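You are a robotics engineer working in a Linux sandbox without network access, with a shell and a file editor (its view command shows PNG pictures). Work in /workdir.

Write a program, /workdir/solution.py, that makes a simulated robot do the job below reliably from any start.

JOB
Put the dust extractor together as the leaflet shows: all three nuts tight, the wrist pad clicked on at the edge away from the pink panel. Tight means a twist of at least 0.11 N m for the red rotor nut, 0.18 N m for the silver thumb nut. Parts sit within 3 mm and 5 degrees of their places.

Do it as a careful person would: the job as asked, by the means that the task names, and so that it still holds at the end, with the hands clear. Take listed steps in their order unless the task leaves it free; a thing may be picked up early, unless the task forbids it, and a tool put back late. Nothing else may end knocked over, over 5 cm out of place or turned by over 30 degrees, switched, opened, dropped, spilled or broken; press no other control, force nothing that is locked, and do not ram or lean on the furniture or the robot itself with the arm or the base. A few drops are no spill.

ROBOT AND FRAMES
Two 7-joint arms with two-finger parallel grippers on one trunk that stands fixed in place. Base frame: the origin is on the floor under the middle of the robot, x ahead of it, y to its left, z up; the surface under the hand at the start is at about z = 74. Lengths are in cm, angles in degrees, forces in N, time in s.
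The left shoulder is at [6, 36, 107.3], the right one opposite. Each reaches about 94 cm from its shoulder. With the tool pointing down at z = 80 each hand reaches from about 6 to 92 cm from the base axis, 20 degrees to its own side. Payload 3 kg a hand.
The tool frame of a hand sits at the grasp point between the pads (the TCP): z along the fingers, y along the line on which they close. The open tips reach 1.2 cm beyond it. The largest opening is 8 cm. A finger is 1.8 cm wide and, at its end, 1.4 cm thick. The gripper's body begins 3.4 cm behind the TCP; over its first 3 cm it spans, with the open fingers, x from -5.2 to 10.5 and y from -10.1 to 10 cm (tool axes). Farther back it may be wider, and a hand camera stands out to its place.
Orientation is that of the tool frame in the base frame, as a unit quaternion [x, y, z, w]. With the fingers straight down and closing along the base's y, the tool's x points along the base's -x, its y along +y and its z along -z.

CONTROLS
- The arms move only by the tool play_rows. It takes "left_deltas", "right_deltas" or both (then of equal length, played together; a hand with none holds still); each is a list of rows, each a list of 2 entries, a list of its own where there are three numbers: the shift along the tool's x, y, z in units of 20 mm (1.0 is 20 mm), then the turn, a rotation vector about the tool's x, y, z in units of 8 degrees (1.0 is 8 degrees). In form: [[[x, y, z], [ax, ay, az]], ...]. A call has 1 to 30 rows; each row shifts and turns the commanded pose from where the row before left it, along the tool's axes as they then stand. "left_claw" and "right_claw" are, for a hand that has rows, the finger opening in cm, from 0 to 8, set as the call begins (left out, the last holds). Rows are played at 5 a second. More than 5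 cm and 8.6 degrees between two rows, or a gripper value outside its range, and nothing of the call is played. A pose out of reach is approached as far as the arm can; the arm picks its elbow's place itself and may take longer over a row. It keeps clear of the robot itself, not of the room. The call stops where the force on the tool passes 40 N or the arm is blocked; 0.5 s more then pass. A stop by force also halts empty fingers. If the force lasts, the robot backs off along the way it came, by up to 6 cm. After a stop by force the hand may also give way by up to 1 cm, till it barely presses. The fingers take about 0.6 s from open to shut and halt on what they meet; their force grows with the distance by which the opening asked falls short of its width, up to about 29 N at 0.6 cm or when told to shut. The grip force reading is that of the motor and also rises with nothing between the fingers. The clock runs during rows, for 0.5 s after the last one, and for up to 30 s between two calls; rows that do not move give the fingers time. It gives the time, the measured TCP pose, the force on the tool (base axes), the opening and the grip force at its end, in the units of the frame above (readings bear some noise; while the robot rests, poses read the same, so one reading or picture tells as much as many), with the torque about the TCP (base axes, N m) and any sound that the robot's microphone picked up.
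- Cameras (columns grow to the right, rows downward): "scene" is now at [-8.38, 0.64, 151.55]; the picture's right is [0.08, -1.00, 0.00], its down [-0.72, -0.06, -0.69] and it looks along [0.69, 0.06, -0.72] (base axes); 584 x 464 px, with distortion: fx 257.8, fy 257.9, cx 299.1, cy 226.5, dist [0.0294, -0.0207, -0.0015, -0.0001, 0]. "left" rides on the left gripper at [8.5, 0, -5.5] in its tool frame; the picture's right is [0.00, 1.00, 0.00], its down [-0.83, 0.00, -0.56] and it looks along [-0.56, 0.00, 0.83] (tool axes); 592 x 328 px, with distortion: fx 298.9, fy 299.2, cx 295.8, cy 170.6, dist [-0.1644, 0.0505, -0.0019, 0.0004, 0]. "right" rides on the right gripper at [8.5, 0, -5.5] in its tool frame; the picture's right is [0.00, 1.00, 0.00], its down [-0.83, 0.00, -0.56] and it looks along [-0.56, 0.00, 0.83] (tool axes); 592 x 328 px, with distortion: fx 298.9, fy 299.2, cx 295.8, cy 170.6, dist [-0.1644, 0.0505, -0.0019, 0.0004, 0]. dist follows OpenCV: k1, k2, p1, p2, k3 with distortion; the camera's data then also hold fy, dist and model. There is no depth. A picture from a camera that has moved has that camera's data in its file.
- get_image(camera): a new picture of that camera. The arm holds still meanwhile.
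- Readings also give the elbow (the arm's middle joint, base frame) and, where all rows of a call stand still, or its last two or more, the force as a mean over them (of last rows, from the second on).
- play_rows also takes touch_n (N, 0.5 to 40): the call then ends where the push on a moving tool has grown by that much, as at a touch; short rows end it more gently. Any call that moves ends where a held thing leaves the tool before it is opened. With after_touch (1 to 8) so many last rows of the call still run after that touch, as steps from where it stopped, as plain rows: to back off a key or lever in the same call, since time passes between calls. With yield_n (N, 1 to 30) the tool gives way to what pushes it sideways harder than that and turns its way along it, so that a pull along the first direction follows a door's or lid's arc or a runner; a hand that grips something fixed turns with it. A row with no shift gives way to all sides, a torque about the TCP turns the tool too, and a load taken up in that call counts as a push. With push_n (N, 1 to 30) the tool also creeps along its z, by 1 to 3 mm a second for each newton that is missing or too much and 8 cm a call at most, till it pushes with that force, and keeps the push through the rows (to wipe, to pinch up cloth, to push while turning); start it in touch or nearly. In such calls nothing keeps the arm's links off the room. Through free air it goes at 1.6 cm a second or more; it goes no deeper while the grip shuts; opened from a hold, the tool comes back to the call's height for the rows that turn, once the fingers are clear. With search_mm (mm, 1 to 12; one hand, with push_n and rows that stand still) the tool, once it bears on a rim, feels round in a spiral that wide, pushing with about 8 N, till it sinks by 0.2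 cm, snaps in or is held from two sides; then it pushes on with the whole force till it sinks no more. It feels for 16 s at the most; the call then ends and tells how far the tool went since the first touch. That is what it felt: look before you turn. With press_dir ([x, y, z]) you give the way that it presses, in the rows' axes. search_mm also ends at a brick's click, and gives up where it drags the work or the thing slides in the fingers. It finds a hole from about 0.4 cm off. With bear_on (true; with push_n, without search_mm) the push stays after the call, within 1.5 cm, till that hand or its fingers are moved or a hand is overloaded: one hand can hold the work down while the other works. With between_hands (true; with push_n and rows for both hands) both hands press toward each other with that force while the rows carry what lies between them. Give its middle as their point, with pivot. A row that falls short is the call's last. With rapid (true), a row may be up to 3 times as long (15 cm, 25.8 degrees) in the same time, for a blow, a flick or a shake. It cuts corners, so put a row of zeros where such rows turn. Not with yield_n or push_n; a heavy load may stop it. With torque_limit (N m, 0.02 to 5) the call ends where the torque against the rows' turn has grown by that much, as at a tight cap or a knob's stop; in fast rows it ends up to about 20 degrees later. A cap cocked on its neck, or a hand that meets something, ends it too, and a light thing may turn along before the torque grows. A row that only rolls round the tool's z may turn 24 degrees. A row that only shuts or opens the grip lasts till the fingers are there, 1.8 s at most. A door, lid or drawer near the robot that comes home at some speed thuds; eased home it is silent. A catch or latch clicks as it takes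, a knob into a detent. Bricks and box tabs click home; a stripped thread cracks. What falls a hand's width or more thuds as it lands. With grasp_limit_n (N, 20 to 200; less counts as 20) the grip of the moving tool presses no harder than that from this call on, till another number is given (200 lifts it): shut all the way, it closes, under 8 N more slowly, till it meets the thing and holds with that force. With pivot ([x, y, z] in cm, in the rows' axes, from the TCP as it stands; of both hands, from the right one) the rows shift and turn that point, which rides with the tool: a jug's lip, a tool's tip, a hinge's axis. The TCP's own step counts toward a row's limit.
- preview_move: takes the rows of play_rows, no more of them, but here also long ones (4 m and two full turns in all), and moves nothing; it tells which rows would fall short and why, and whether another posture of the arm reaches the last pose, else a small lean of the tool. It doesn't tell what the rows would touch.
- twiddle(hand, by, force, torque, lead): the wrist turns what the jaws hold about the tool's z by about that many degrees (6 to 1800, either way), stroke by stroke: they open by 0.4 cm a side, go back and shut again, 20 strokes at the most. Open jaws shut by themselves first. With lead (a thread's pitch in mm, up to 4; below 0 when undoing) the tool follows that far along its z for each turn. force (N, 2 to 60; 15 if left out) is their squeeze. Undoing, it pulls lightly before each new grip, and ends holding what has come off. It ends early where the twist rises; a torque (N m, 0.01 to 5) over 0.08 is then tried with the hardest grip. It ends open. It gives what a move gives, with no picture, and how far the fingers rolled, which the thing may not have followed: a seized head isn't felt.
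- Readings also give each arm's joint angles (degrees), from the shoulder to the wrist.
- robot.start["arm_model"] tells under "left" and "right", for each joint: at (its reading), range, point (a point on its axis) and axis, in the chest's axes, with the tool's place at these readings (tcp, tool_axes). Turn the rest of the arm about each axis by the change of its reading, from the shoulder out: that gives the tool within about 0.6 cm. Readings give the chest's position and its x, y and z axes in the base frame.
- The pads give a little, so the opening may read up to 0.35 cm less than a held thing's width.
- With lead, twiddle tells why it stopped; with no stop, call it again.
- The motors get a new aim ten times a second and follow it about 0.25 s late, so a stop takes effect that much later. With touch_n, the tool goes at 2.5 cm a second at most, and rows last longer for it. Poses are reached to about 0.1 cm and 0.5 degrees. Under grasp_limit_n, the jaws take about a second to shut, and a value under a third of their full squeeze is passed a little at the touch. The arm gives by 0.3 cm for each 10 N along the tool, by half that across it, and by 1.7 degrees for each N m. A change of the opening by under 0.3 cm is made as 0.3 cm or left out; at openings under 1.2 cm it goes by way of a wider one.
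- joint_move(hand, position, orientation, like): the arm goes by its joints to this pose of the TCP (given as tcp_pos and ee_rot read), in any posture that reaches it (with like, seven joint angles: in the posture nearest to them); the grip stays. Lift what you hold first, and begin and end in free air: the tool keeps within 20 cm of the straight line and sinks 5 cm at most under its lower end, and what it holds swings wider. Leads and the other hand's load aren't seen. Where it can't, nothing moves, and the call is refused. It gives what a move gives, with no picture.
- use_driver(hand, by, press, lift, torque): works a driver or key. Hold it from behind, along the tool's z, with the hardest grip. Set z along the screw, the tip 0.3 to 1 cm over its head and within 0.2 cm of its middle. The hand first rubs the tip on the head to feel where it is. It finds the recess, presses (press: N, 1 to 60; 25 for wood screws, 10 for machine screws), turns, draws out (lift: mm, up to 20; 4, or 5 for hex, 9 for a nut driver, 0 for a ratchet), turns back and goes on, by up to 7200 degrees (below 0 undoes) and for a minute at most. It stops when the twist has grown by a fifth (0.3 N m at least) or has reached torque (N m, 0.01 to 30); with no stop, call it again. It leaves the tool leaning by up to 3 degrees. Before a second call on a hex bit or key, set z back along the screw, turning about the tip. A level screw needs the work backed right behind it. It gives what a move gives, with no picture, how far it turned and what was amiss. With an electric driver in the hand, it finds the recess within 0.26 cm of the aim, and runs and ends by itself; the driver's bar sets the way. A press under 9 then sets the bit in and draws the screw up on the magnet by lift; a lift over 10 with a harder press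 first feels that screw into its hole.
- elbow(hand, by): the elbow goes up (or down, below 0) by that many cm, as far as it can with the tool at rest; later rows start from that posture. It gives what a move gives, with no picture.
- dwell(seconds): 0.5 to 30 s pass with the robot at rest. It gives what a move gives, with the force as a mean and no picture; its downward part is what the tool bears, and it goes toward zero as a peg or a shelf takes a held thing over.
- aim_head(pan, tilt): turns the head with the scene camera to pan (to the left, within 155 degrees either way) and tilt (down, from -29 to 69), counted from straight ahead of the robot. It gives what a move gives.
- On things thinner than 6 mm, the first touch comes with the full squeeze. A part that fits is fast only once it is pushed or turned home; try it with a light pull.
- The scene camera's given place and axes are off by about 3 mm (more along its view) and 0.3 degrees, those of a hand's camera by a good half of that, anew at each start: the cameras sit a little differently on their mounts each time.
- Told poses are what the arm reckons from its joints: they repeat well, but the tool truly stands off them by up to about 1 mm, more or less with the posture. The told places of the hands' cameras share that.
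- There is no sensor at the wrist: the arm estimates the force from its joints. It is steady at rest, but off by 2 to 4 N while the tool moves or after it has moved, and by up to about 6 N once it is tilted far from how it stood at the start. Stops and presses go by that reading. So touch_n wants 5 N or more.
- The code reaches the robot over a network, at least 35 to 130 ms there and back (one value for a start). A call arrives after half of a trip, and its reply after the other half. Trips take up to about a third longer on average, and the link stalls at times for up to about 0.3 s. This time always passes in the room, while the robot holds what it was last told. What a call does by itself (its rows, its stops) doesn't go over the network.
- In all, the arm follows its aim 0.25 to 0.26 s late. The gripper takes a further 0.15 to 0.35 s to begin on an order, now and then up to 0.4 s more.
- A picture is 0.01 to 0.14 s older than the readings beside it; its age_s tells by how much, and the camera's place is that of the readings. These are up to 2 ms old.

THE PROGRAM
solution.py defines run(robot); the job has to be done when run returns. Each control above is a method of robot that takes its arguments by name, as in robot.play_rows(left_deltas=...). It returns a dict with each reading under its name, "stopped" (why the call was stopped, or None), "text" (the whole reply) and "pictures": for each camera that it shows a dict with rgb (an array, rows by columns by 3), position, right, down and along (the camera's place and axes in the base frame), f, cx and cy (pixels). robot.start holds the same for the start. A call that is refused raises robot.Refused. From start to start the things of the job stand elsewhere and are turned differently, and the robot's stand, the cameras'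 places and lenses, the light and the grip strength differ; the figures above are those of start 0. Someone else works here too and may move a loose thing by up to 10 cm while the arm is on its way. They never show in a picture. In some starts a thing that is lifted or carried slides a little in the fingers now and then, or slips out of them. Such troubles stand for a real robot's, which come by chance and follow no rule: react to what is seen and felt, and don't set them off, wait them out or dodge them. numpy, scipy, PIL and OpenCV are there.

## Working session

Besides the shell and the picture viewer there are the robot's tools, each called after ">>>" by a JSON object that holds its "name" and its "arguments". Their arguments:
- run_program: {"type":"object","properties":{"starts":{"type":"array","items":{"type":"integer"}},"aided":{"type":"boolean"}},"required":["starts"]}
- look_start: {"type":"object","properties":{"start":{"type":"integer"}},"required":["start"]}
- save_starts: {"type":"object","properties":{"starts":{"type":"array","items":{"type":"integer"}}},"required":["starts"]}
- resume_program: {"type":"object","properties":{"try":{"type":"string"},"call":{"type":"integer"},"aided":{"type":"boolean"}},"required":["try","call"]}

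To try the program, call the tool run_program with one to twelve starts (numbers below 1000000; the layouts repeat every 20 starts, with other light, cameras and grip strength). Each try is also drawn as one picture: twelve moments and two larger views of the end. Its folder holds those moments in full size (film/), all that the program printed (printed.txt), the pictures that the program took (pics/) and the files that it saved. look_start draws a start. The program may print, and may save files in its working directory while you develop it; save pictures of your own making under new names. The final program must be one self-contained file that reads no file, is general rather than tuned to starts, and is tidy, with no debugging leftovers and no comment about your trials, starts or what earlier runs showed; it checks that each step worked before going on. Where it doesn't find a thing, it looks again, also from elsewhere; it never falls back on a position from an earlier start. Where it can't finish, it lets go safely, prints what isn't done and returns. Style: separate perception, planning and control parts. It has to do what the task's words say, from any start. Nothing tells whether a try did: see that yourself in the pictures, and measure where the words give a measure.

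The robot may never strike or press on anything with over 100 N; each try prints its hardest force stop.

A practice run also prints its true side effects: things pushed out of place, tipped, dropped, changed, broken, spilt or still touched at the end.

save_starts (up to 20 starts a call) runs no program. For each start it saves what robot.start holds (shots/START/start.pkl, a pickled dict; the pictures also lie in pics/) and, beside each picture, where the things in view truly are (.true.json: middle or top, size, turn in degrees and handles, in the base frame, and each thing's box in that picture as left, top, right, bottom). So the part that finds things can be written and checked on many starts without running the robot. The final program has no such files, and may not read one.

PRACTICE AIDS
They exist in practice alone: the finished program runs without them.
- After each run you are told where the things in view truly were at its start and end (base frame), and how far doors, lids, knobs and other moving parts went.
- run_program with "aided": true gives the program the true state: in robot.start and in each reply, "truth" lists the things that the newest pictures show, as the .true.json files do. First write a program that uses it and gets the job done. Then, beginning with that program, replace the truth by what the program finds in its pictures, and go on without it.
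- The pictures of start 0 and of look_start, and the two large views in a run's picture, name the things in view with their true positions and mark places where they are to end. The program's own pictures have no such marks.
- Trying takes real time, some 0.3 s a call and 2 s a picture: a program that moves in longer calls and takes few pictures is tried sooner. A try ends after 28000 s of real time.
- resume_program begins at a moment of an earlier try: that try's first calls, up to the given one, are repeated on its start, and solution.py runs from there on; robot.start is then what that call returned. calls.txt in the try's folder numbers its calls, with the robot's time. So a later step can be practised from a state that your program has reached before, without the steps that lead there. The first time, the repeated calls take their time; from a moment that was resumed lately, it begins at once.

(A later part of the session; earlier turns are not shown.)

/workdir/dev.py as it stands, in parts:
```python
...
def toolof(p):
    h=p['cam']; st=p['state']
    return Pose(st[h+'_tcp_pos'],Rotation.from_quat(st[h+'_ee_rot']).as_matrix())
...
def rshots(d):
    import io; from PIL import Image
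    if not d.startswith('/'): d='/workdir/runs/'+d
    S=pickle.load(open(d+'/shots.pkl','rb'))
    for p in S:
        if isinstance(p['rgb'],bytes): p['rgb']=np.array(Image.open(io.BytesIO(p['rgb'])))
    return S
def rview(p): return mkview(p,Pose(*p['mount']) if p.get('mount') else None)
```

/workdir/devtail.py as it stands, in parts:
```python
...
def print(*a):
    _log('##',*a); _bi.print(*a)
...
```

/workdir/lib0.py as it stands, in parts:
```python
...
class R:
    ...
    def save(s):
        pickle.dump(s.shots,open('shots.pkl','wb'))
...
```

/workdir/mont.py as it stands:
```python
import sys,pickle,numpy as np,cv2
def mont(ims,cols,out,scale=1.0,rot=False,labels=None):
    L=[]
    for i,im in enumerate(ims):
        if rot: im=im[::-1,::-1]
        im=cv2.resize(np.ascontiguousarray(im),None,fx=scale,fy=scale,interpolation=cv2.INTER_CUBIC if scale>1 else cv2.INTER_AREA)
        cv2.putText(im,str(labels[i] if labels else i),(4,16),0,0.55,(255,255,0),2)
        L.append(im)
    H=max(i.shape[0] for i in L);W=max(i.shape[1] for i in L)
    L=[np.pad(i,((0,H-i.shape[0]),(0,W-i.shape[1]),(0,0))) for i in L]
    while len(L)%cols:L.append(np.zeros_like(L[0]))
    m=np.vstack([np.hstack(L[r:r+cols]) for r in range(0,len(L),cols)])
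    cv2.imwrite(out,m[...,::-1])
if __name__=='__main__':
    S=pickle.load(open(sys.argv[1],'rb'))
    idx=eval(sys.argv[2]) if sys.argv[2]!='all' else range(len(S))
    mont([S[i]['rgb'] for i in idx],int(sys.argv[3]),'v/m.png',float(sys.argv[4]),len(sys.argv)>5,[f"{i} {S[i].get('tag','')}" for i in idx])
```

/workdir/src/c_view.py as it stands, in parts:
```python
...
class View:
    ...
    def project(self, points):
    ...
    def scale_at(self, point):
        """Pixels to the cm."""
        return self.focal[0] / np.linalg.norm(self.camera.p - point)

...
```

>>> {"name": "run_program", "arguments": {"starts": [116,118,121,122,123,124,126], "aided": true}}

```text
start 116: the program ran to its end; ended at 195 s after 119 calls; force stops 0; side effects: none; picture: runs/030_start116/film.png
truly, at the start (base frame, cm): extractor housing middle [60.5, 1.0, 78.6], turned 15.0 degrees; extractor rotor middle [45.3, 22.6, 75.7], turned -39.0 degrees; filter frame middle [64.0, 30.5, 76.2], turned -88.0 degrees; filter cartridge middle [45.3, -16.1, 76.0], turned 100.0 degrees; filter cartridge middle [46.7, -25.8, 76.0], turned -90.0 degrees; extractor grille middle [63.7, -25.2, 75.6], turned -90.0 degrees; red rotor nut middle [38.5, 40.7, 75.0], turned 66.0 degrees; silver thumb nut middle [48.2, 37.4, 75.4], turned -88.0 degrees; silver thumb nut middle [53.7, 37.6, 75.4], turned -88.0 degrees; wrist pad middle [46.7, -34.0, 75.9], turned 0.0 degrees; rotor board middle [56.0, 30.2, 74.4], turned -88.0 degrees; filter board middle [55.7, -25.2, 74.4], turned -90.0 degrees
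truly, at the end (base frame, cm): extractor housing middle [60.5, 1.0, 78.6], turned 15.0 degrees; extractor rotor middle [45.3, 22.6, 75.7], turned -39.0 degrees; filter frame middle [60.5, 1.0, 80.0], turned -165.0 degrees; filter cartridge middle [57.4, 0.2, 80.1], turned -165.0 degrees; filter cartridge middle [63.8, 1.9, 80.1], turned 14.0 degrees; extractor grille middle [63.7, -25.2, 75.6], turned -90.0 degrees; red rotor nut middle [38.5, 40.7, 75.0], turned 66.0 degrees; silver thumb nut middle [48.2, 37.4, 75.4], turned -88.0 degrees; silver thumb nut middle [53.7, 37.6, 75.4], turned -88.0 degrees; wrist pad middle [46.7, -34.0, 75.9], turned 0.0 degrees; rotor board middle [56.0, 30.2, 74.4], turned -88.0 degrees; filter board middle [55.7, -25.2, 74.4], turned -90.0 degrees; black powder jar middle [64.6, -49.0, 76.1], turned -90.0 degrees; yellow powder jar middle [71.1, -49.0, 76.1], turned -90.0 degrees; purple powder jar middle [64.6, -55.5, 76.1], turned -90.0 degrees; beige powder jar middle [71.1, -55.5, 76.1], turned -90.0 degrees
cartridge: it slipped out of the fingers
cartridge: it slipped out of the fingers
The extractor is assembled.

start 118: the program ran to its end; ended at 197 s after 117 calls; force stops 0; side effects: none; picture: runs/030_start118/film.png
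truly, at the start (base frame, cm): extractor housing middle [60.9, -4.8, 78.6], turned 160.0 degrees; extractor rotor middle [45.4, 19.8, 75.7], turned -129.0 degrees; filter frame middle [68.8, 16.8, 76.2], turned 102.0 degrees; filter cartridge middle [51.6, -21.8, 76.0], turned -90.0 degrees; filter cartridge middle [51.6, -30.6, 76.0], turned -90.0 degrees; extractor grille middle [69.2, -32.3, 75.6], turned -104.0 degrees; red rotor nut middle [46.8, 36.5, 75.1], turned 108.0 degrees; silver thumb nut middle [53.1, 32.5, 75.4], turned -90.0 degrees; silver thumb nut middle [63.3, 33.1, 75.4], turned -28.0 degrees; wrist pad middle [51.6, -38.8, 75.9], turned 0.0 degrees; rotor board middle [60.6, 25.0, 74.4], turned -90.0 degrees; filter board middle [60.6, -30.0, 74.4], turned -90.0 degrees; door lever middle [18.8, 62.2, 102.1], turned to -0.0 degrees (shut 0.0, open 40.0)
truly, at the end (base frame, cm): extractor housing middle [60.9, -4.8, 78.6], turned 160.0 degrees; extractor rotor middle [45.4, 19.8, 75.7], turned -129.0 degrees; filter frame middle [61.0, -4.8, 80.0], turned -20.0 degrees; filter cartridge middle [51.6, -21.8, 76.0], turned -90.0 degrees; filter cartridge middle [51.6, -30.6, 76.0], turned -90.0 degrees; extractor grille middle [60.9, -4.9, 82.2], turned 160.0 degrees; red rotor nut middle [46.8, 36.5, 75.1], turned 108.0 degrees; silver thumb nut middle [53.1, 32.5, 75.4], turned -90.0 degrees; silver thumb nut middle [63.3, 33.1, 75.4], turned -28.0 degrees; wrist pad middle [59.2, -9.8, 82.9], turned -20.0 degrees; filter board middle [60.6, -30.0, 74.4], turned -90.0 degrees; rotor board middle [60.6, 25.0, 74.4], turned -90.0 degrees; black powder jar middle [69.6, -54.0, 76.1], turned -90.0 degrees; yellow powder jar middle [76.1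, -54.0, 76.1], turned -90.0 degrees; purple powder jar middle [69.6, -60.5, 76.1], turned -90.0 degrees; beige powder jar middle [76.1, -60.5, 76.1], turned -90.0 degrees
truly, parts that move: door lever turns from 0 (shut) to 40 (open) degrees: -0 at the start, -0 to -0 on the way, -0 at the end
wrist pad: it slipped out of the fingers
The extractor is assembled.

start 121: the program ran to its end; ended at 757 s after 449 calls; force stops 0; side effects: none; picture: runs/030_start121/film.png
truly, at the start (base frame, cm): extractor housing middle [64.1, 0.0, 78.6], turned -9.0 degrees; extractor rotor middle [56.1, 16.6, 75.7], turned 91.0 degrees; filter frame middle [73.9, 24.2, 76.2], turned -87.0 degrees; filter cartridge middle [55.8, -21.1, 76.0], turned -87.0 degrees; filter cartridge middle [56.3, -29.9, 76.0], turned -87.0 degrees; extractor grille middle [73.6, -23.5, 75.6], turned -90.0 degrees; red rotor nut middle [50.1, 32.8, 75.3], turned -54.0 degrees; silver thumb nut middle [58.1, 30.9, 75.4], turned -87.0 degrees; silver thumb nut middle [63.6, 31.2, 75.4], turned -87.0 degrees; wrist pad middle [60.6, -39.5, 75.9], turned -105.0 degrees; rotor board middle [65.9, 23.8, 74.4], turned -87.0 degrees; filter board middle [65.2, -28.8, 74.4], turned -87.0 degrees; door lever middle [23.8, 62.2, 102.1], turned to -0.0 degrees (shut 0.0, open 40.0)
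truly, at the end (base frame, cm): extractor housing middle [57.8, -7.4, 78.6], turned -8.0 degrees; extractor rotor middle [56.1, 16.6, 75.7], turned 91.0 degrees; filter frame middle [57.9, -7.3, 80.0], turned 172.0 degrees; filter cartridge middle [55.7, -21.9, 76.0], turned -91.0 degrees; filter cartridge middle [56.3, -30.1, 76.0], turned -87.0 degrees; extractor grille middle [57.8, -7.5, 82.2], turned -8.0 degrees; red rotor nut middle [50.1, 32.8, 75.3], turned -54.0 degrees; silver thumb nut middle [66.7, -3.9, 82.3], turned 17.0 degrees; silver thumb nut middle [64.0, -2.6, 82.3], turned -112.0 degrees; wrist pad middle [60.4, -39.7, 75.9], turned -106.0 degrees; filter board middle [65.3, -29.1, 74.4], turned -88.0 degrees; rotor board middle [65.9, 23.8, 74.4], turned -87.0 degrees; black powder jar middle [74.6, -54.0, 76.1], turned -90.0 degrees; door lever middle [23.8, 62.2, 102.1], turned to -0.0 degrees (shut 0.0, open 40.0); purple powder jar middle [74.6, -60.5, 76.1], turned -90.0 degrees; yellow powder jar middle [81.1, -54.0, 76.1], turned -90.0 degrees
truly, parts that move: door lever turns from 0 (shut) to 40 (open) degrees: -0 at the start, -0 to -0 on the way, -0 at the end
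grille: it slipped out of the fingers
grille: it slipped out of the fingers
grille: it slipped out of the fingers
grille: it slipped out of the fingers
silver nut: it has moved
silver nut: it slipped out of the fingers
silver nut: the hand needs more room for it
silver nut: it slipped out of the fingers
silver nut: the hand needs more room for it
silver nut: it slipped out of the fingers
silver nut: it has moved
silver nut: it is not where it was
silver nut: the left hand was stopped: stopped in row 5 (left hand): the held thing left the tool; the commanded pose is now the measured one
silver nut: it slipped out of the fingers
silver nut: the fingers came down on something
Not done: silver nut

start 122: the program ran to its end; ended at 374 s after 244 calls; force stops 0; side effects: none; picture: runs/030_start122/film.png
truly, at the start (base frame, cm): extractor housing middle [71.2, -8.0, 78.6], turned -90.0 degrees; extractor rotor middle [56.9, 15.7, 75.7], turned -11.0 degrees; filter frame middle [78.0, 16.8, 76.2], turned 2.0 degrees; filter cartridge middle [61.5, -24.7, 76.0], turned -92.0 degrees; filter cartridge middle [61.2, -33.5, 76.0], turned -92.0 degrees; extractor grille middle [80.2, -37.1, 75.6], turned -11.0 degrees; red rotor nut middle [57.6, 27.5, 75.3], turned -90.0 degrees; silver thumb nut middle [63.1, 27.5, 75.4], turned -90.0 degrees; silver thumb nut middle [68.7, 29.0, 75.4], turned 40.0 degrees; wrist pad middle [60.9, -41.7, 75.9], turned -2.0 degrees; door lever middle [28.9, 57.2, 102.1], turned to -0.0 degrees (shut 0.0, open 40.0); rotor board middle [70.6, 20.0, 74.4], turned -90.0 degrees; filter board middle [70.2, -33.2, 74.4], turned -92.0 degrees
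truly, at the end (base frame, cm): extractor housing middle [74.8, -7.8, 78.6], turned -90.0 degrees; extractor rotor middle [74.8, -7.8, 76.3], turned -36.0 degrees; filter frame middle [78.0, 16.8, 76.2], turned 2.0 degrees; filter cartridge middle [61.5, -24.7, 76.0], turned -92.0 degrees; filter cartridge middle [61.2, -33.5, 76.0], turned -92.0 degrees; extractor grille middle [80.2, -37.1, 75.6], turned -11.0 degrees; red rotor nut middle [74.8, -7.8, 78.5], turned 68.0 degrees; silver thumb nut middle [63.1, 27.5, 75.4], turned -90.0 degrees; silver thumb nut middle [68.7, 29.0, 75.4], turned 40.0 degrees; wrist pad middle [60.9, -41.7, 75.9], turned -2.0 degrees; filter board middle [70.2, -33.2, 74.4], turned -92.0 degrees; door lever middle [28.9, 57.2, 102.1], turned to -0.0 degrees (shut 0.0, open 40.0); rotor board middle [70.6, 20.0, 74.4], turned -90.0 degrees; black powder jar middle [79.6, -59.0, 76.1], turned -90.0 degrees
truly, parts that move: door lever turns from 0 (shut) to 40 (open) degrees: -0 at the start, -0 to -0 on the way, -0 at the end
red nut: it slipped out of the fingers
red nut: it slipped out of the fingers
red nut: the hand needs more room for it
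red nut: it slipped out of the fingers
red nut: the hand needs more room for it
red nut: it slipped out of the fingers
The extractor is assembled.

start 123: the program ran to its end; ended at 367 s after 226 calls; force stops 0; side effects: none; picture: runs/030_start123/film.png
truly, at the start (base frame, cm): extractor housing middle [62.9, -1.5, 78.6], turned 5.0 degrees; extractor rotor middle [46.6, 21.5, 75.7], turned -90.0 degrees; filter frame middle [63.6, 25.0, 76.2], turned -90.0 degrees; filter cartridge middle [46.5, -22.0, 76.0], turned -88.0 degrees; filter cartridge middle [46.7, -30.8, 76.0], turned -88.0 degrees; extractor grille middle [69.4, -32.1, 75.6], turned -93.0 degrees; red rotor nut middle [40.5, 32.2, 75.3], turned 123.0 degrees; silver thumb nut middle [48.1, 32.5, 75.4], turned -90.0 degrees; silver thumb nut middle [52.8, 36.6, 75.1], turned -32.0 degrees; wrist pad middle [46.9, -39.0, 75.9], turned 2.0 degrees; rotor board middle [55.6, 25.0, 74.4], turned -90.0 degrees; filter board middle [55.7, -29.9, 74.4], turned -88.0 degrees
truly, at the end (base frame, cm): extractor housing middle [62.2, 3.1, 78.6], turned 5.0 degrees; extractor rotor middle [46.6, 21.5, 75.7], turned -90.0 degrees; filter frame middle [62.2, 3.1, 80.0], turned -175.0 degrees; filter cartridge middle [52.1, -13.7, 75.6], turned 66.0 degrees; filter cartridge middle [46.7, -30.8, 76.0], turned -88.0 degrees; extractor grille middle [69.4, -32.1, 75.6], turned -93.0 degrees; red rotor nut middle [40.5, 32.2, 75.3], turned 123.0 degrees; silver thumb nut middle [48.1, 32.5, 75.4], turned -90.0 degrees; silver thumb nut middle [52.8, 36.6, 75.1], turned -32.0 degrees; wrist pad middle [46.9, -39.0, 75.9], turned 2.0 degrees; filter board middle [55.7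, -29.9, 74.4], turned -88.0 degrees; rotor board middle [55.6, 25.0, 74.4], turned -90.0 degrees; black powder jar middle [64.6, -54.0, 76.1], turned -90.0 degrees; yellow powder jar middle [71.1, -54.0, 76.1], turned -90.0 degrees; purple powder jar middle [64.6, -60.5, 76.1], turned -90.0 degrees; green lacquer bottle middle [77.6, -54.0, 77.4], turned -90.0 degrees
cartridge: it slipped out of the fingers
cartridge: the hand needs more room for it
cartridge: the fingers came down on something
cartridge: the fingers came down on something
cartridge: the fingers came down on something
cartridge: the fingers came down on something
cartridge: the fingers came down on something
cartridge: the fingers came down on something
cartridge: the fingers came down on something
cartridge: the fingers came down on something
cartridge: the fingers came down on something
Not done: cartridge, cartridge

start 124: the program ran to its end; ended at 645 s after 381 calls; force stops 0; side effects: none; picture: runs/030_start124/film.png
truly, at the start (base frame, cm): extractor housing middle [68.1, -9.6, 78.6], turned -136.0 degrees; extractor rotor middle [51.1, 10.1, 75.7], turned 177.0 degrees; filter frame middle [73.6, 20.0, 76.2], turned -90.0 degrees; filter cartridge middle [56.6, -26.8, 76.0], turned -90.0 degrees; filter cartridge middle [56.6, -35.6, 76.0], turned -90.0 degrees; extractor grille middle [77.0, -38.2, 75.6], turned 1.0 degrees; red rotor nut middle [50.4, 21.5, 75.3], turned -112.0 degrees; silver thumb nut middle [58.1, 27.5, 75.4], turned -90.0 degrees; silver thumb nut middle [63.6, 27.5, 75.4], turned -90.0 degrees; wrist pad middle [56.6, -43.8, 75.9], turned 0.0 degrees; rotor board middle [65.6, 20.0, 74.4], turned -90.0 degrees; filter board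 middle [65.6, -35.0, 74.4], turned -90.0 degrees; black powder jar middle [74.6, -59.0, 76.1], turned -90.0 degrees; yellow powder jar middle [81.1, -59.0, 76.1], turned -90.0 degrees
truly, at the end (base frame, cm): extractor housing middle [66.4, -9.7, 78.6], turned -135.0 degrees; extractor rotor middle [51.1, 10.1, 75.7], turned 177.0 degrees; filter frame middle [66.5, -9.7, 80.0], turned -135.0 degrees; filter cartridge middle [56.6, -26.8, 76.0], turned -90.0 degrees; filter cartridge middle [56.6, -35.6, 76.0], turned -90.0 degrees; extractor grille middle [66.3, -9.7, 82.2], turned -135.0 degrees; red rotor nut middle [50.4, 21.5, 75.3], turned -112.0 degrees; silver thumb nut middle [61.0, -15.0, 82.9], turned -117.0 degrees; silver thumb nut middle [71.8, -4.3, 82.9], turned -114.0 degrees; wrist pad middle [80.4, -20.8, 75.6], turned -10.0 degrees; filter board middle [65.6, -35.0, 74.4], turned -90.0 degrees; rotor board middle [65.6, 20.0, 74.4], turned -90.0 degrees; door lever middle [23.8, 57.2, 102.1], turned to -0.0 degrees (shut 0.0, open 40.0); black powder jar middle [74.6, -59.0, 76.1], turned -90.0 degrees; yellow powder jar middle [81.1, -59.0, 76.1], turned -90.0 degrees; purple powder jar middle [74.6, -65.5, 76.1], turned -90.0 degrees
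truly, parts that move: door lever turns from 0 (shut) to 40 (open) degrees: -0 at the start, -0 to -0 on the way, -0 at the end
silver nut: it slipped out of the fingers
silver nut: it slipped out of the fingers
wrist pad: it slipped out of the fingers
wrist pad: it lies so that the hand cannot take it
wrist pad: it is not where it was
wrist pad: it lies so that the hand cannot take it
wrist pad: it lies so that the hand cannot take it
wrist pad: it lies so that the hand cannot take it
wrist pad: it lies so that the hand cannot take it
wrist pad: it lies so that the hand cannot take it
wrist pad: it lies so that the hand cannot take it
wrist pad: it lies so that the hand cannot take it
wrist pad: it lies so that the hand cannot take it
Not done: wrist pad

start 126: the program ran to its end; ended at 617 s after 349 calls; force stops 6, the hardest at 43 N; side effects: none; picture: runs/030_start126/film.png
truly, at the start (base frame, cm): extractor housing middle [70.3, -8.9, 78.6], turned 92.0 degrees; extractor rotor middle [50.3, 13.5, 75.7], turned -136.0 degrees; filter frame middle [73.6, 20.0, 76.2], turned -90.0 degrees; filter cartridge middle [58.4, -27.4, 76.0], turned -88.0 degrees; filter cartridge middle [56.6, -35.6, 76.0], turned -90.0 degrees; extractor grille middle [73.6, -35.0, 75.6], turned -90.0 degrees; red rotor nut middle [49.3, 26.0, 75.3], turned 63.0 degrees; silver thumb nut middle [58.1, 27.5, 75.4], turned -90.0 degrees; silver thumb nut middle [63.6, 27.5, 75.4], turned -90.0 degrees; wrist pad middle [56.6, -43.8, 75.9], turned 0.0 degrees; rotor board middle [65.6, 20.0, 74.4], turned -90.0 degrees; filter board middle [65.6, -35.0, 74.4], turned -90.0 degrees; door lever middle [23.8, 57.2, 102.1], turned to -0.0 degrees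 (shut 0.0, open 40.0)
truly, at the end (base frame, cm): extractor housing middle [68.5, -10.1, 78.6], turned 85.0 degrees; extractor rotor middle [68.5, -10.2, 76.3], turned -154.0 degrees; filter frame middle [73.6, 20.0, 76.2], turned -90.0 degrees; filter cartridge middle [58.4, -27.4, 76.0], turned -88.0 degrees; filter cartridge middle [56.6, -35.6, 76.0], turned -90.0 degrees; extractor grille middle [73.6, -35.0, 75.6], turned -90.0 degrees; red rotor nut middle [71.5, -13.8, 76.2], turned 87.0 degrees; silver thumb nut middle [58.1, 27.5, 75.4], turned -90.0 degrees; silver thumb nut middle [63.6, 27.5, 75.4], turned -90.0 degrees; wrist pad middle [56.6, -43.8, 75.9], turned 0.0 degrees; filter board middle [65.6, -35.0, 74.4], turned -90.0 degrees; rotor board middle [65.6, 20.0, 74.4], turned -90.0 degrees; door lever middle [23.8, 57.2, 102.1], turned to -0.0 degrees (shut 0.0, open 40.0); black powder jar middle [74.6, -59.0, 76.1], turned -90.0 degrees; yellow powder jar middle [81.1, -59.0, 76.1], turned -90.0 degrees; purple powder jar middle [74.6, -65.5, 76.1], turned -90.0 degrees
truly, parts that move: door lever turns from 0 (shut) to 40 (open) degrees: -0 at the start, -0 to -0 on the way, -0 at the end
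rotor: it slipped out of the fingers
rotor: it slipped out of the fingers
red nut: it slipped out of the fingers
red nut: the right hand falls short of its aim
red nut: it has moved
red nut: it has moved
red nut: the right hand was stopped: stopped in row 3 (right hand): the force on the tool passed its limit at 43 N (the readings are from after the stop); the commanded pose is now the measured one
red nut: it has moved
red nut: the right hand was stopped: stopped in row 3 (right hand): the force on the tool passed its limit at 40 N (the readings are from after the stop); the commanded pose is now the measured one
red nut: the right hand was stopped: stopped in row 4 (right hand): the force on the tool passed its limit at 40 N (the readings are from after the stop); the commanded pose is now the measured one
red nut: it has moved
red nut: the right hand was stopped: stopped in row 3 (right hand): the force on the tool passed its limit at 40 N (the readings are from after the stop); the commanded pose is now the measured one
red nut: the right hand was stopped: stopped in row 4 (right hand): the force on the tool passed its limit at 40 N (the readings are from after the stop); the commanded pose is now the measured one
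Not done: red nut
```

```bash
cd /workdir && cat > slips.py <<'E'
import glob,re,sys,numpy as np
n=0;ns=0
for d in sorted(sum((glob.glob(f'runs/{r}_start*') for r in sys.argv[1:]),[])):
    L=open(d+'/log.txt').read().split('\n'); H=None; n+=1; any_=0
    for i,l in enumerate(L):
        m=re.search(r'(?:housing|track_level frame|track_level grille) \((\S+) (\S+) ',l)
        if m: H=np.array([float(m[1]),float(m[2])])
        m=re.search(r'c\d+ . (\d+) .*p \[(\S+), (\S+), (\S+)\].*stopped in row (\d+).*left the tool',l)
        if m:
            any_=1; kind=re.search(r'## (.*?):',' '.join(L[i:i+4])); loc=[k for k in L[i:i+60] if 'located' in k or 'not where' in k or 'seated T' in k]
            print(d[5:],kind and kind[1],'row %s/%s'%(m[5],m[1]),'z',m[4],'dist %.0f'%np.linalg.norm(H-[float(m[2]),float(m[3])]),'at (%.0f %.0f)'%(float(m[2]),float(m[3])),'->',loc[0].split('T[')[-1][:30] if loc else '')
    ns+=any_
print(n,ns)
E
python3 slips.py 020 021 024 028 029
```

```text
020_start3 rotor row 4/13 z 86.81 dist 19 at (52 14) -> 
020_start3 cartridge row 4/16 z 84.3 dist 3 at (59 -2) -> 
024_start10 frame row 8/12 z 87.04 dist 10 at (72 5) ->  332.4 ## frame: it is not whe
024_start2 rotor row 5/5 z 78.67 dist 22 at (57 16) -> 56.9 15.7 74.8 y-10 t0]
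024_start2 silver nut row 7/12 z 86.22 dist 19 at (67 15) -> 67.8 18.8 74.8 y34 t0]
024_start3 rotor row 4/13 z 87.17 dist 19 at (52 14) -> 49.8 16.7 74.8 y-93 t0]
024_start6 frame row 5/5 z 87.0 dist 27 at (74 20) -> 73.7 19.9 74.8 y-90 t0]
024_start6 silver nut row 4/18 z 86.21 dist 25 at (59 19) -> 58.8 23.2 74.8 y-93 t0]
024_start6 silver nut row 6/16 z 86.23 dist 17 at (61 10) -> 60.3 13.4 74.8 y-98 t0]
024_start8 red nut row 3/5 z 82.66 dist 36 at (38 37) -> 37.5 37.2 74.8 y135 t0]
024_start8 red nut row 11/16 z 86.11 dist 12 at (47 15) -> 38.1 18.4 74.0 y-126 t0]
028_start3 frame row 4/12 z 86.98 dist 18 at (63 16) -> 63.5 20.0 74.8 y-107 t0]
028_start8 silver nut row 7/12 z 86.23 dist 18 at (48 22) -> 48.5 25.2 74.8 y-141 t0]
029_start100 red nut row 13/17 z 86.19 dist 10 at (63 14) -> 52.9 20.8 74.0 y101 t0]
029_start114 rotor row 5/5 z 87.16 dist 22 at (51 14) -> 50.4 13.9 74.8 y130 t0]
029_start114 rotor row 5/5 z 78.62 dist 22 at (50 14) -> 50.4 14.0 74.8 y135 t0]
029_start114 silver nut row 5/5 z 86.23 dist 32 at (67 27) -> 67.1 27.4 74.8 y114 t0]
32 10
```

```bash
cd /workdir && export OMP_NUM_THREADS=1 OPENBLAS_NUM_THREADS=1 && cat > t21.py <<'E'
from dev import *
from PIL import Image
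NM={'red nut':'red rotor nut','silver nut':'silver thumb nut'}
def crop(p,c,r,n=260):
    v=rview(p); u=v.project(np.array(c)).astype(int); k=int(r*v.scale_at(np.array(c))); im=np.pad(p['rgb'],((400,400),(400,400),(0,0)))[u[1]+400-k:u[1]+400+k,u[0]+400-k:u[0]+400+k]
    return cv2.resize(im[::-1,::-1],(n,n),interpolation=cv2.INTER_CUBIC) if im.shape[:2]==(2*k,2*k) else np.zeros((n,n,3),np.uint8)
def row(d,name,r,count=5,end=None):
    S=[p for p in rshots(d)[:end] if p['tag'] in('locate '+name,'inspect '+name)][-count:]
    ims=[]
    for p in S:
        T=min([t for t in p['truth'] if t['name'].endswith(NM.get(name,name))] or [dict(centre=toolof(p).p-[0,0,14],tilt=-1)],key=lambda t:np.linalg.norm((t['centre']-toolof(p).p)[:2])); ims.append(crop(p,T['centre'],r))
    print(d,name,T['centre'],T['tilt'])
    return np.hstack(ims)
if __name__=='__main__':
    Image.fromarray(np.vstack([row('030_start123','cartridge',8),row('030_start124','wrist pad',7),row('030_start126','red nut',5),row('030_start121','silver nut',5)])).save('v/a.png')
E
python3 t21.py; for s in 121 126; do grep -h "DROP\|##\|best_grasp\|slide_plan \[\|located\|leant\|touched" runs/030_start$s/log.txt | cut -c1-175 | tail -32 | head -22; echo; done
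```

```text
030_start123 cartridge [52.1, -13.7, 75.6] 5
030_start124 wrist pad [80.4, -20.8, 75.6] 90
030_start126 red nut [71.5, -13.8, 76.2] 23
030_start121 silver nut [63.9, -2.6, 82.3] 0
 439.1   located (67.41 9.16 74.00 y0.1 t0.0) T[67.4 9.2 74.0 y-110 t0]
 439.1    best_grasp (67.41 9.16 74.00 y0.1 t0.0) T[67.4 9.2 74.0 y-110 t0] heading -96 lean 0 open 4.0 drawback 0 crowd 0 strain 72 2.2s
 445.7    best_grasp (67.42 9.15 74.00 y0.1 t0.0) T[67.4 9.2 74.0 y-110 t0] heading -96 lean 0 open 4.0 drawback 0 crowd 0 strain 72 2.2s
 461.7 DROP silver nut dist 6.8
 461.7 ## silver nut: it slipped out of the fingers
 489.1   located (68.41 3.78 74.00 y0.1 t0.0) T[68.4 3.8 74.0 y-47 t0]
 489.1    slide_plan [-5. -3.  0.] 
 489.1 ## silver nut: the hand needs more room for it
 495.8    slide_plan [-5. -3.  0.] 
 523.2   located (68.41 3.78 74.00 y-0.3 t0.0) T[68.4 3.8 74.0 y-47 t0]
 523.2    best_grasp (68.41 3.78 74.00 y-0.3 t0.0) T[68.4 3.8 74.0 y-47 t0] heading -102 lean 0 open 4.0 drawback 0 crowd 64 strain 75 1.5s
 529.1    best_grasp (68.43 3.77 74.00 y-0.3 t0.0) T[68.4 3.8 74.0 y-47 t0] heading -102 lean 0 open 4.0 drawback 0 crowd 64 strain 75 1.4s
 544.5 DROP silver nut dist 2.3
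 544.5 ## silver nut: it slipped out of the fingers
 574.2   located (58.89 -8.11 76.26 y-179.4 t74.1) T[66.5 -3.8 81.7 y17 t0]
 574.2    best_grasp (58.89 -8.11 76.26 y-179.4 t74.1) T[66.5 -3.8 81.7 y17 t0] heading -8 lean 2 open 4.0 drawback 262 crowd 4917 strain 35 2.2s
 587.4 ## silver nut: it has moved
 599.9 ## silver nut: it is not where it was
 651.9   located (57.90 25.61 74.80 y-0.2 t0.0) T[57.8 25.6 74.8 y-82 t0]
 651.9    best_grasp (57.90 25.61 74.80 y-0.2 t0.0) T[57.8 25.6 74.8 y-82 t0] heading -12 lean 0 open 4.0 drawback 0 crowd 0 strain 1 
 656.8    best_grasp (57.90 25.63 74.80 y-0.2 t0.0) T[57.8 25.6 74.8 y-82 t0] heading -12 lean 0 open 4.0 drawback 0 crowd 0 strain 1 
 665.5 ## silver nut: the left hand was stopped: stopped in row 5 (left hand): the held thing left the tool; the commanded pose is now the measured one

 247.3 ## red nut: the right hand falls short of its aim
 274.2   located (72.06 -13.30 75.70 y10.2 t21.6) T[71.9 -13.4 75.1 y89 t22]
 274.2    best_grasp (72.06 -13.30 75.70 y10.2 t21.6) T[71.9 -13.4 75.1 y89 t22] heading 94 lean 10 open 4.0 drawback 159 crowd 1166 strain 75 5.6s
 289.1 ## red nut: it has moved
 312.6   located (72.09 -13.28 75.73 y121.9 t22.7) T[71.9 -13.4 75.1 y89 t22]
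 312.6    best_grasp (72.09 -13.28 75.73 y121.9 t22.7) T[71.9 -13.4 75.1 y89 t22] heading 94 lean 12 open 4.0 drawback 247 crowd 1134 strain 75 5.7s
 327.7 ## red nut: it has moved
 351.0   located (72.06 -13.28 75.72 y129.6 t22.4) T[71.9 -13.4 75.1 y89 t22]
 351.0    best_grasp (72.06 -13.28 75.72 y129.6 t22.4) T[71.9 -13.4 75.1 y89 t22] heading -11 lean 22 open 4.0 drawback 44 crowd 1521 strain 30 5.9s
 364.3    best_grasp (72.07 -13.28 75.75 y129.5 t22.7) T[71.9 -13.4 75.1 y89 t22] heading -11 lean 22 open 4.0 drawback 45 crowd 1538 strain 30 5.8s
 372.3 ## red nut: the right hand was stopped: stopped in row 3 (right hand): the force on the tool passed its limit at 43 N (the readings are from after the stop); the comman
 395.7   located (72.07 -13.28 75.73 y-108.7 t22.6) T[71.9 -13.4 75.1 y89 t22]
 395.7    best_grasp (72.07 -13.28 75.73 y-108.7 t22.6) T[71.9 -13.4 75.1 y89 t22] heading 106 lean 15 open 4.0 drawback 245 crowd 1368 strain 87 5.7s
 411.4 ## red nut: it has moved
 435.3   located (72.09 -13.28 75.71 y-110.9 t22.6) T[71.9 -13.4 75.1 y89 t22]
 435.3    best_grasp (72.09 -13.28 75.71 y-110.9 t22.6) T[71.9 -13.4 75.1 y89 t22] heading -30 lean 23 open 4.0 drawback 88 crowd 1566 strain 49 5.7s
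 447.6    best_grasp (72.08 -13.28 75.72 y-111.0 t22.6) T[71.9 -13.4 75.1 y89 t22] heading -30 lean 23 open 4.0 drawback 88 crowd 1567 strain 49 5.8s
 455.5 ## red nut: the right hand was stopped: stopped in row 3 (right hand): the force on the tool passed its limit at 40 N (the readings are from after the stop); the comman
 479.0   located (72.01 -13.35 75.73 y59.4 t22.8) T[71.9 -13.5 75.1 y89 t22]
 479.0    best_grasp (72.01 -13.35 75.73 y59.4 t22.8) T[71.9 -13.5 75.1 y89 t22] heading -59 lean 27 open 4.0 drawback 94 crowd 1538 strain 77 5.8s
 490.9 ## red nut: the right hand was stopped: stopped in row 4 (right hand): the force on the tool passed its limit at 40 N (the readings are from after the stop); the comman
 514.7   located (71.64 -13.67 75.72 y-107.4 t22.1) T[71.5 -13.8 75.1 y87 t22]
```

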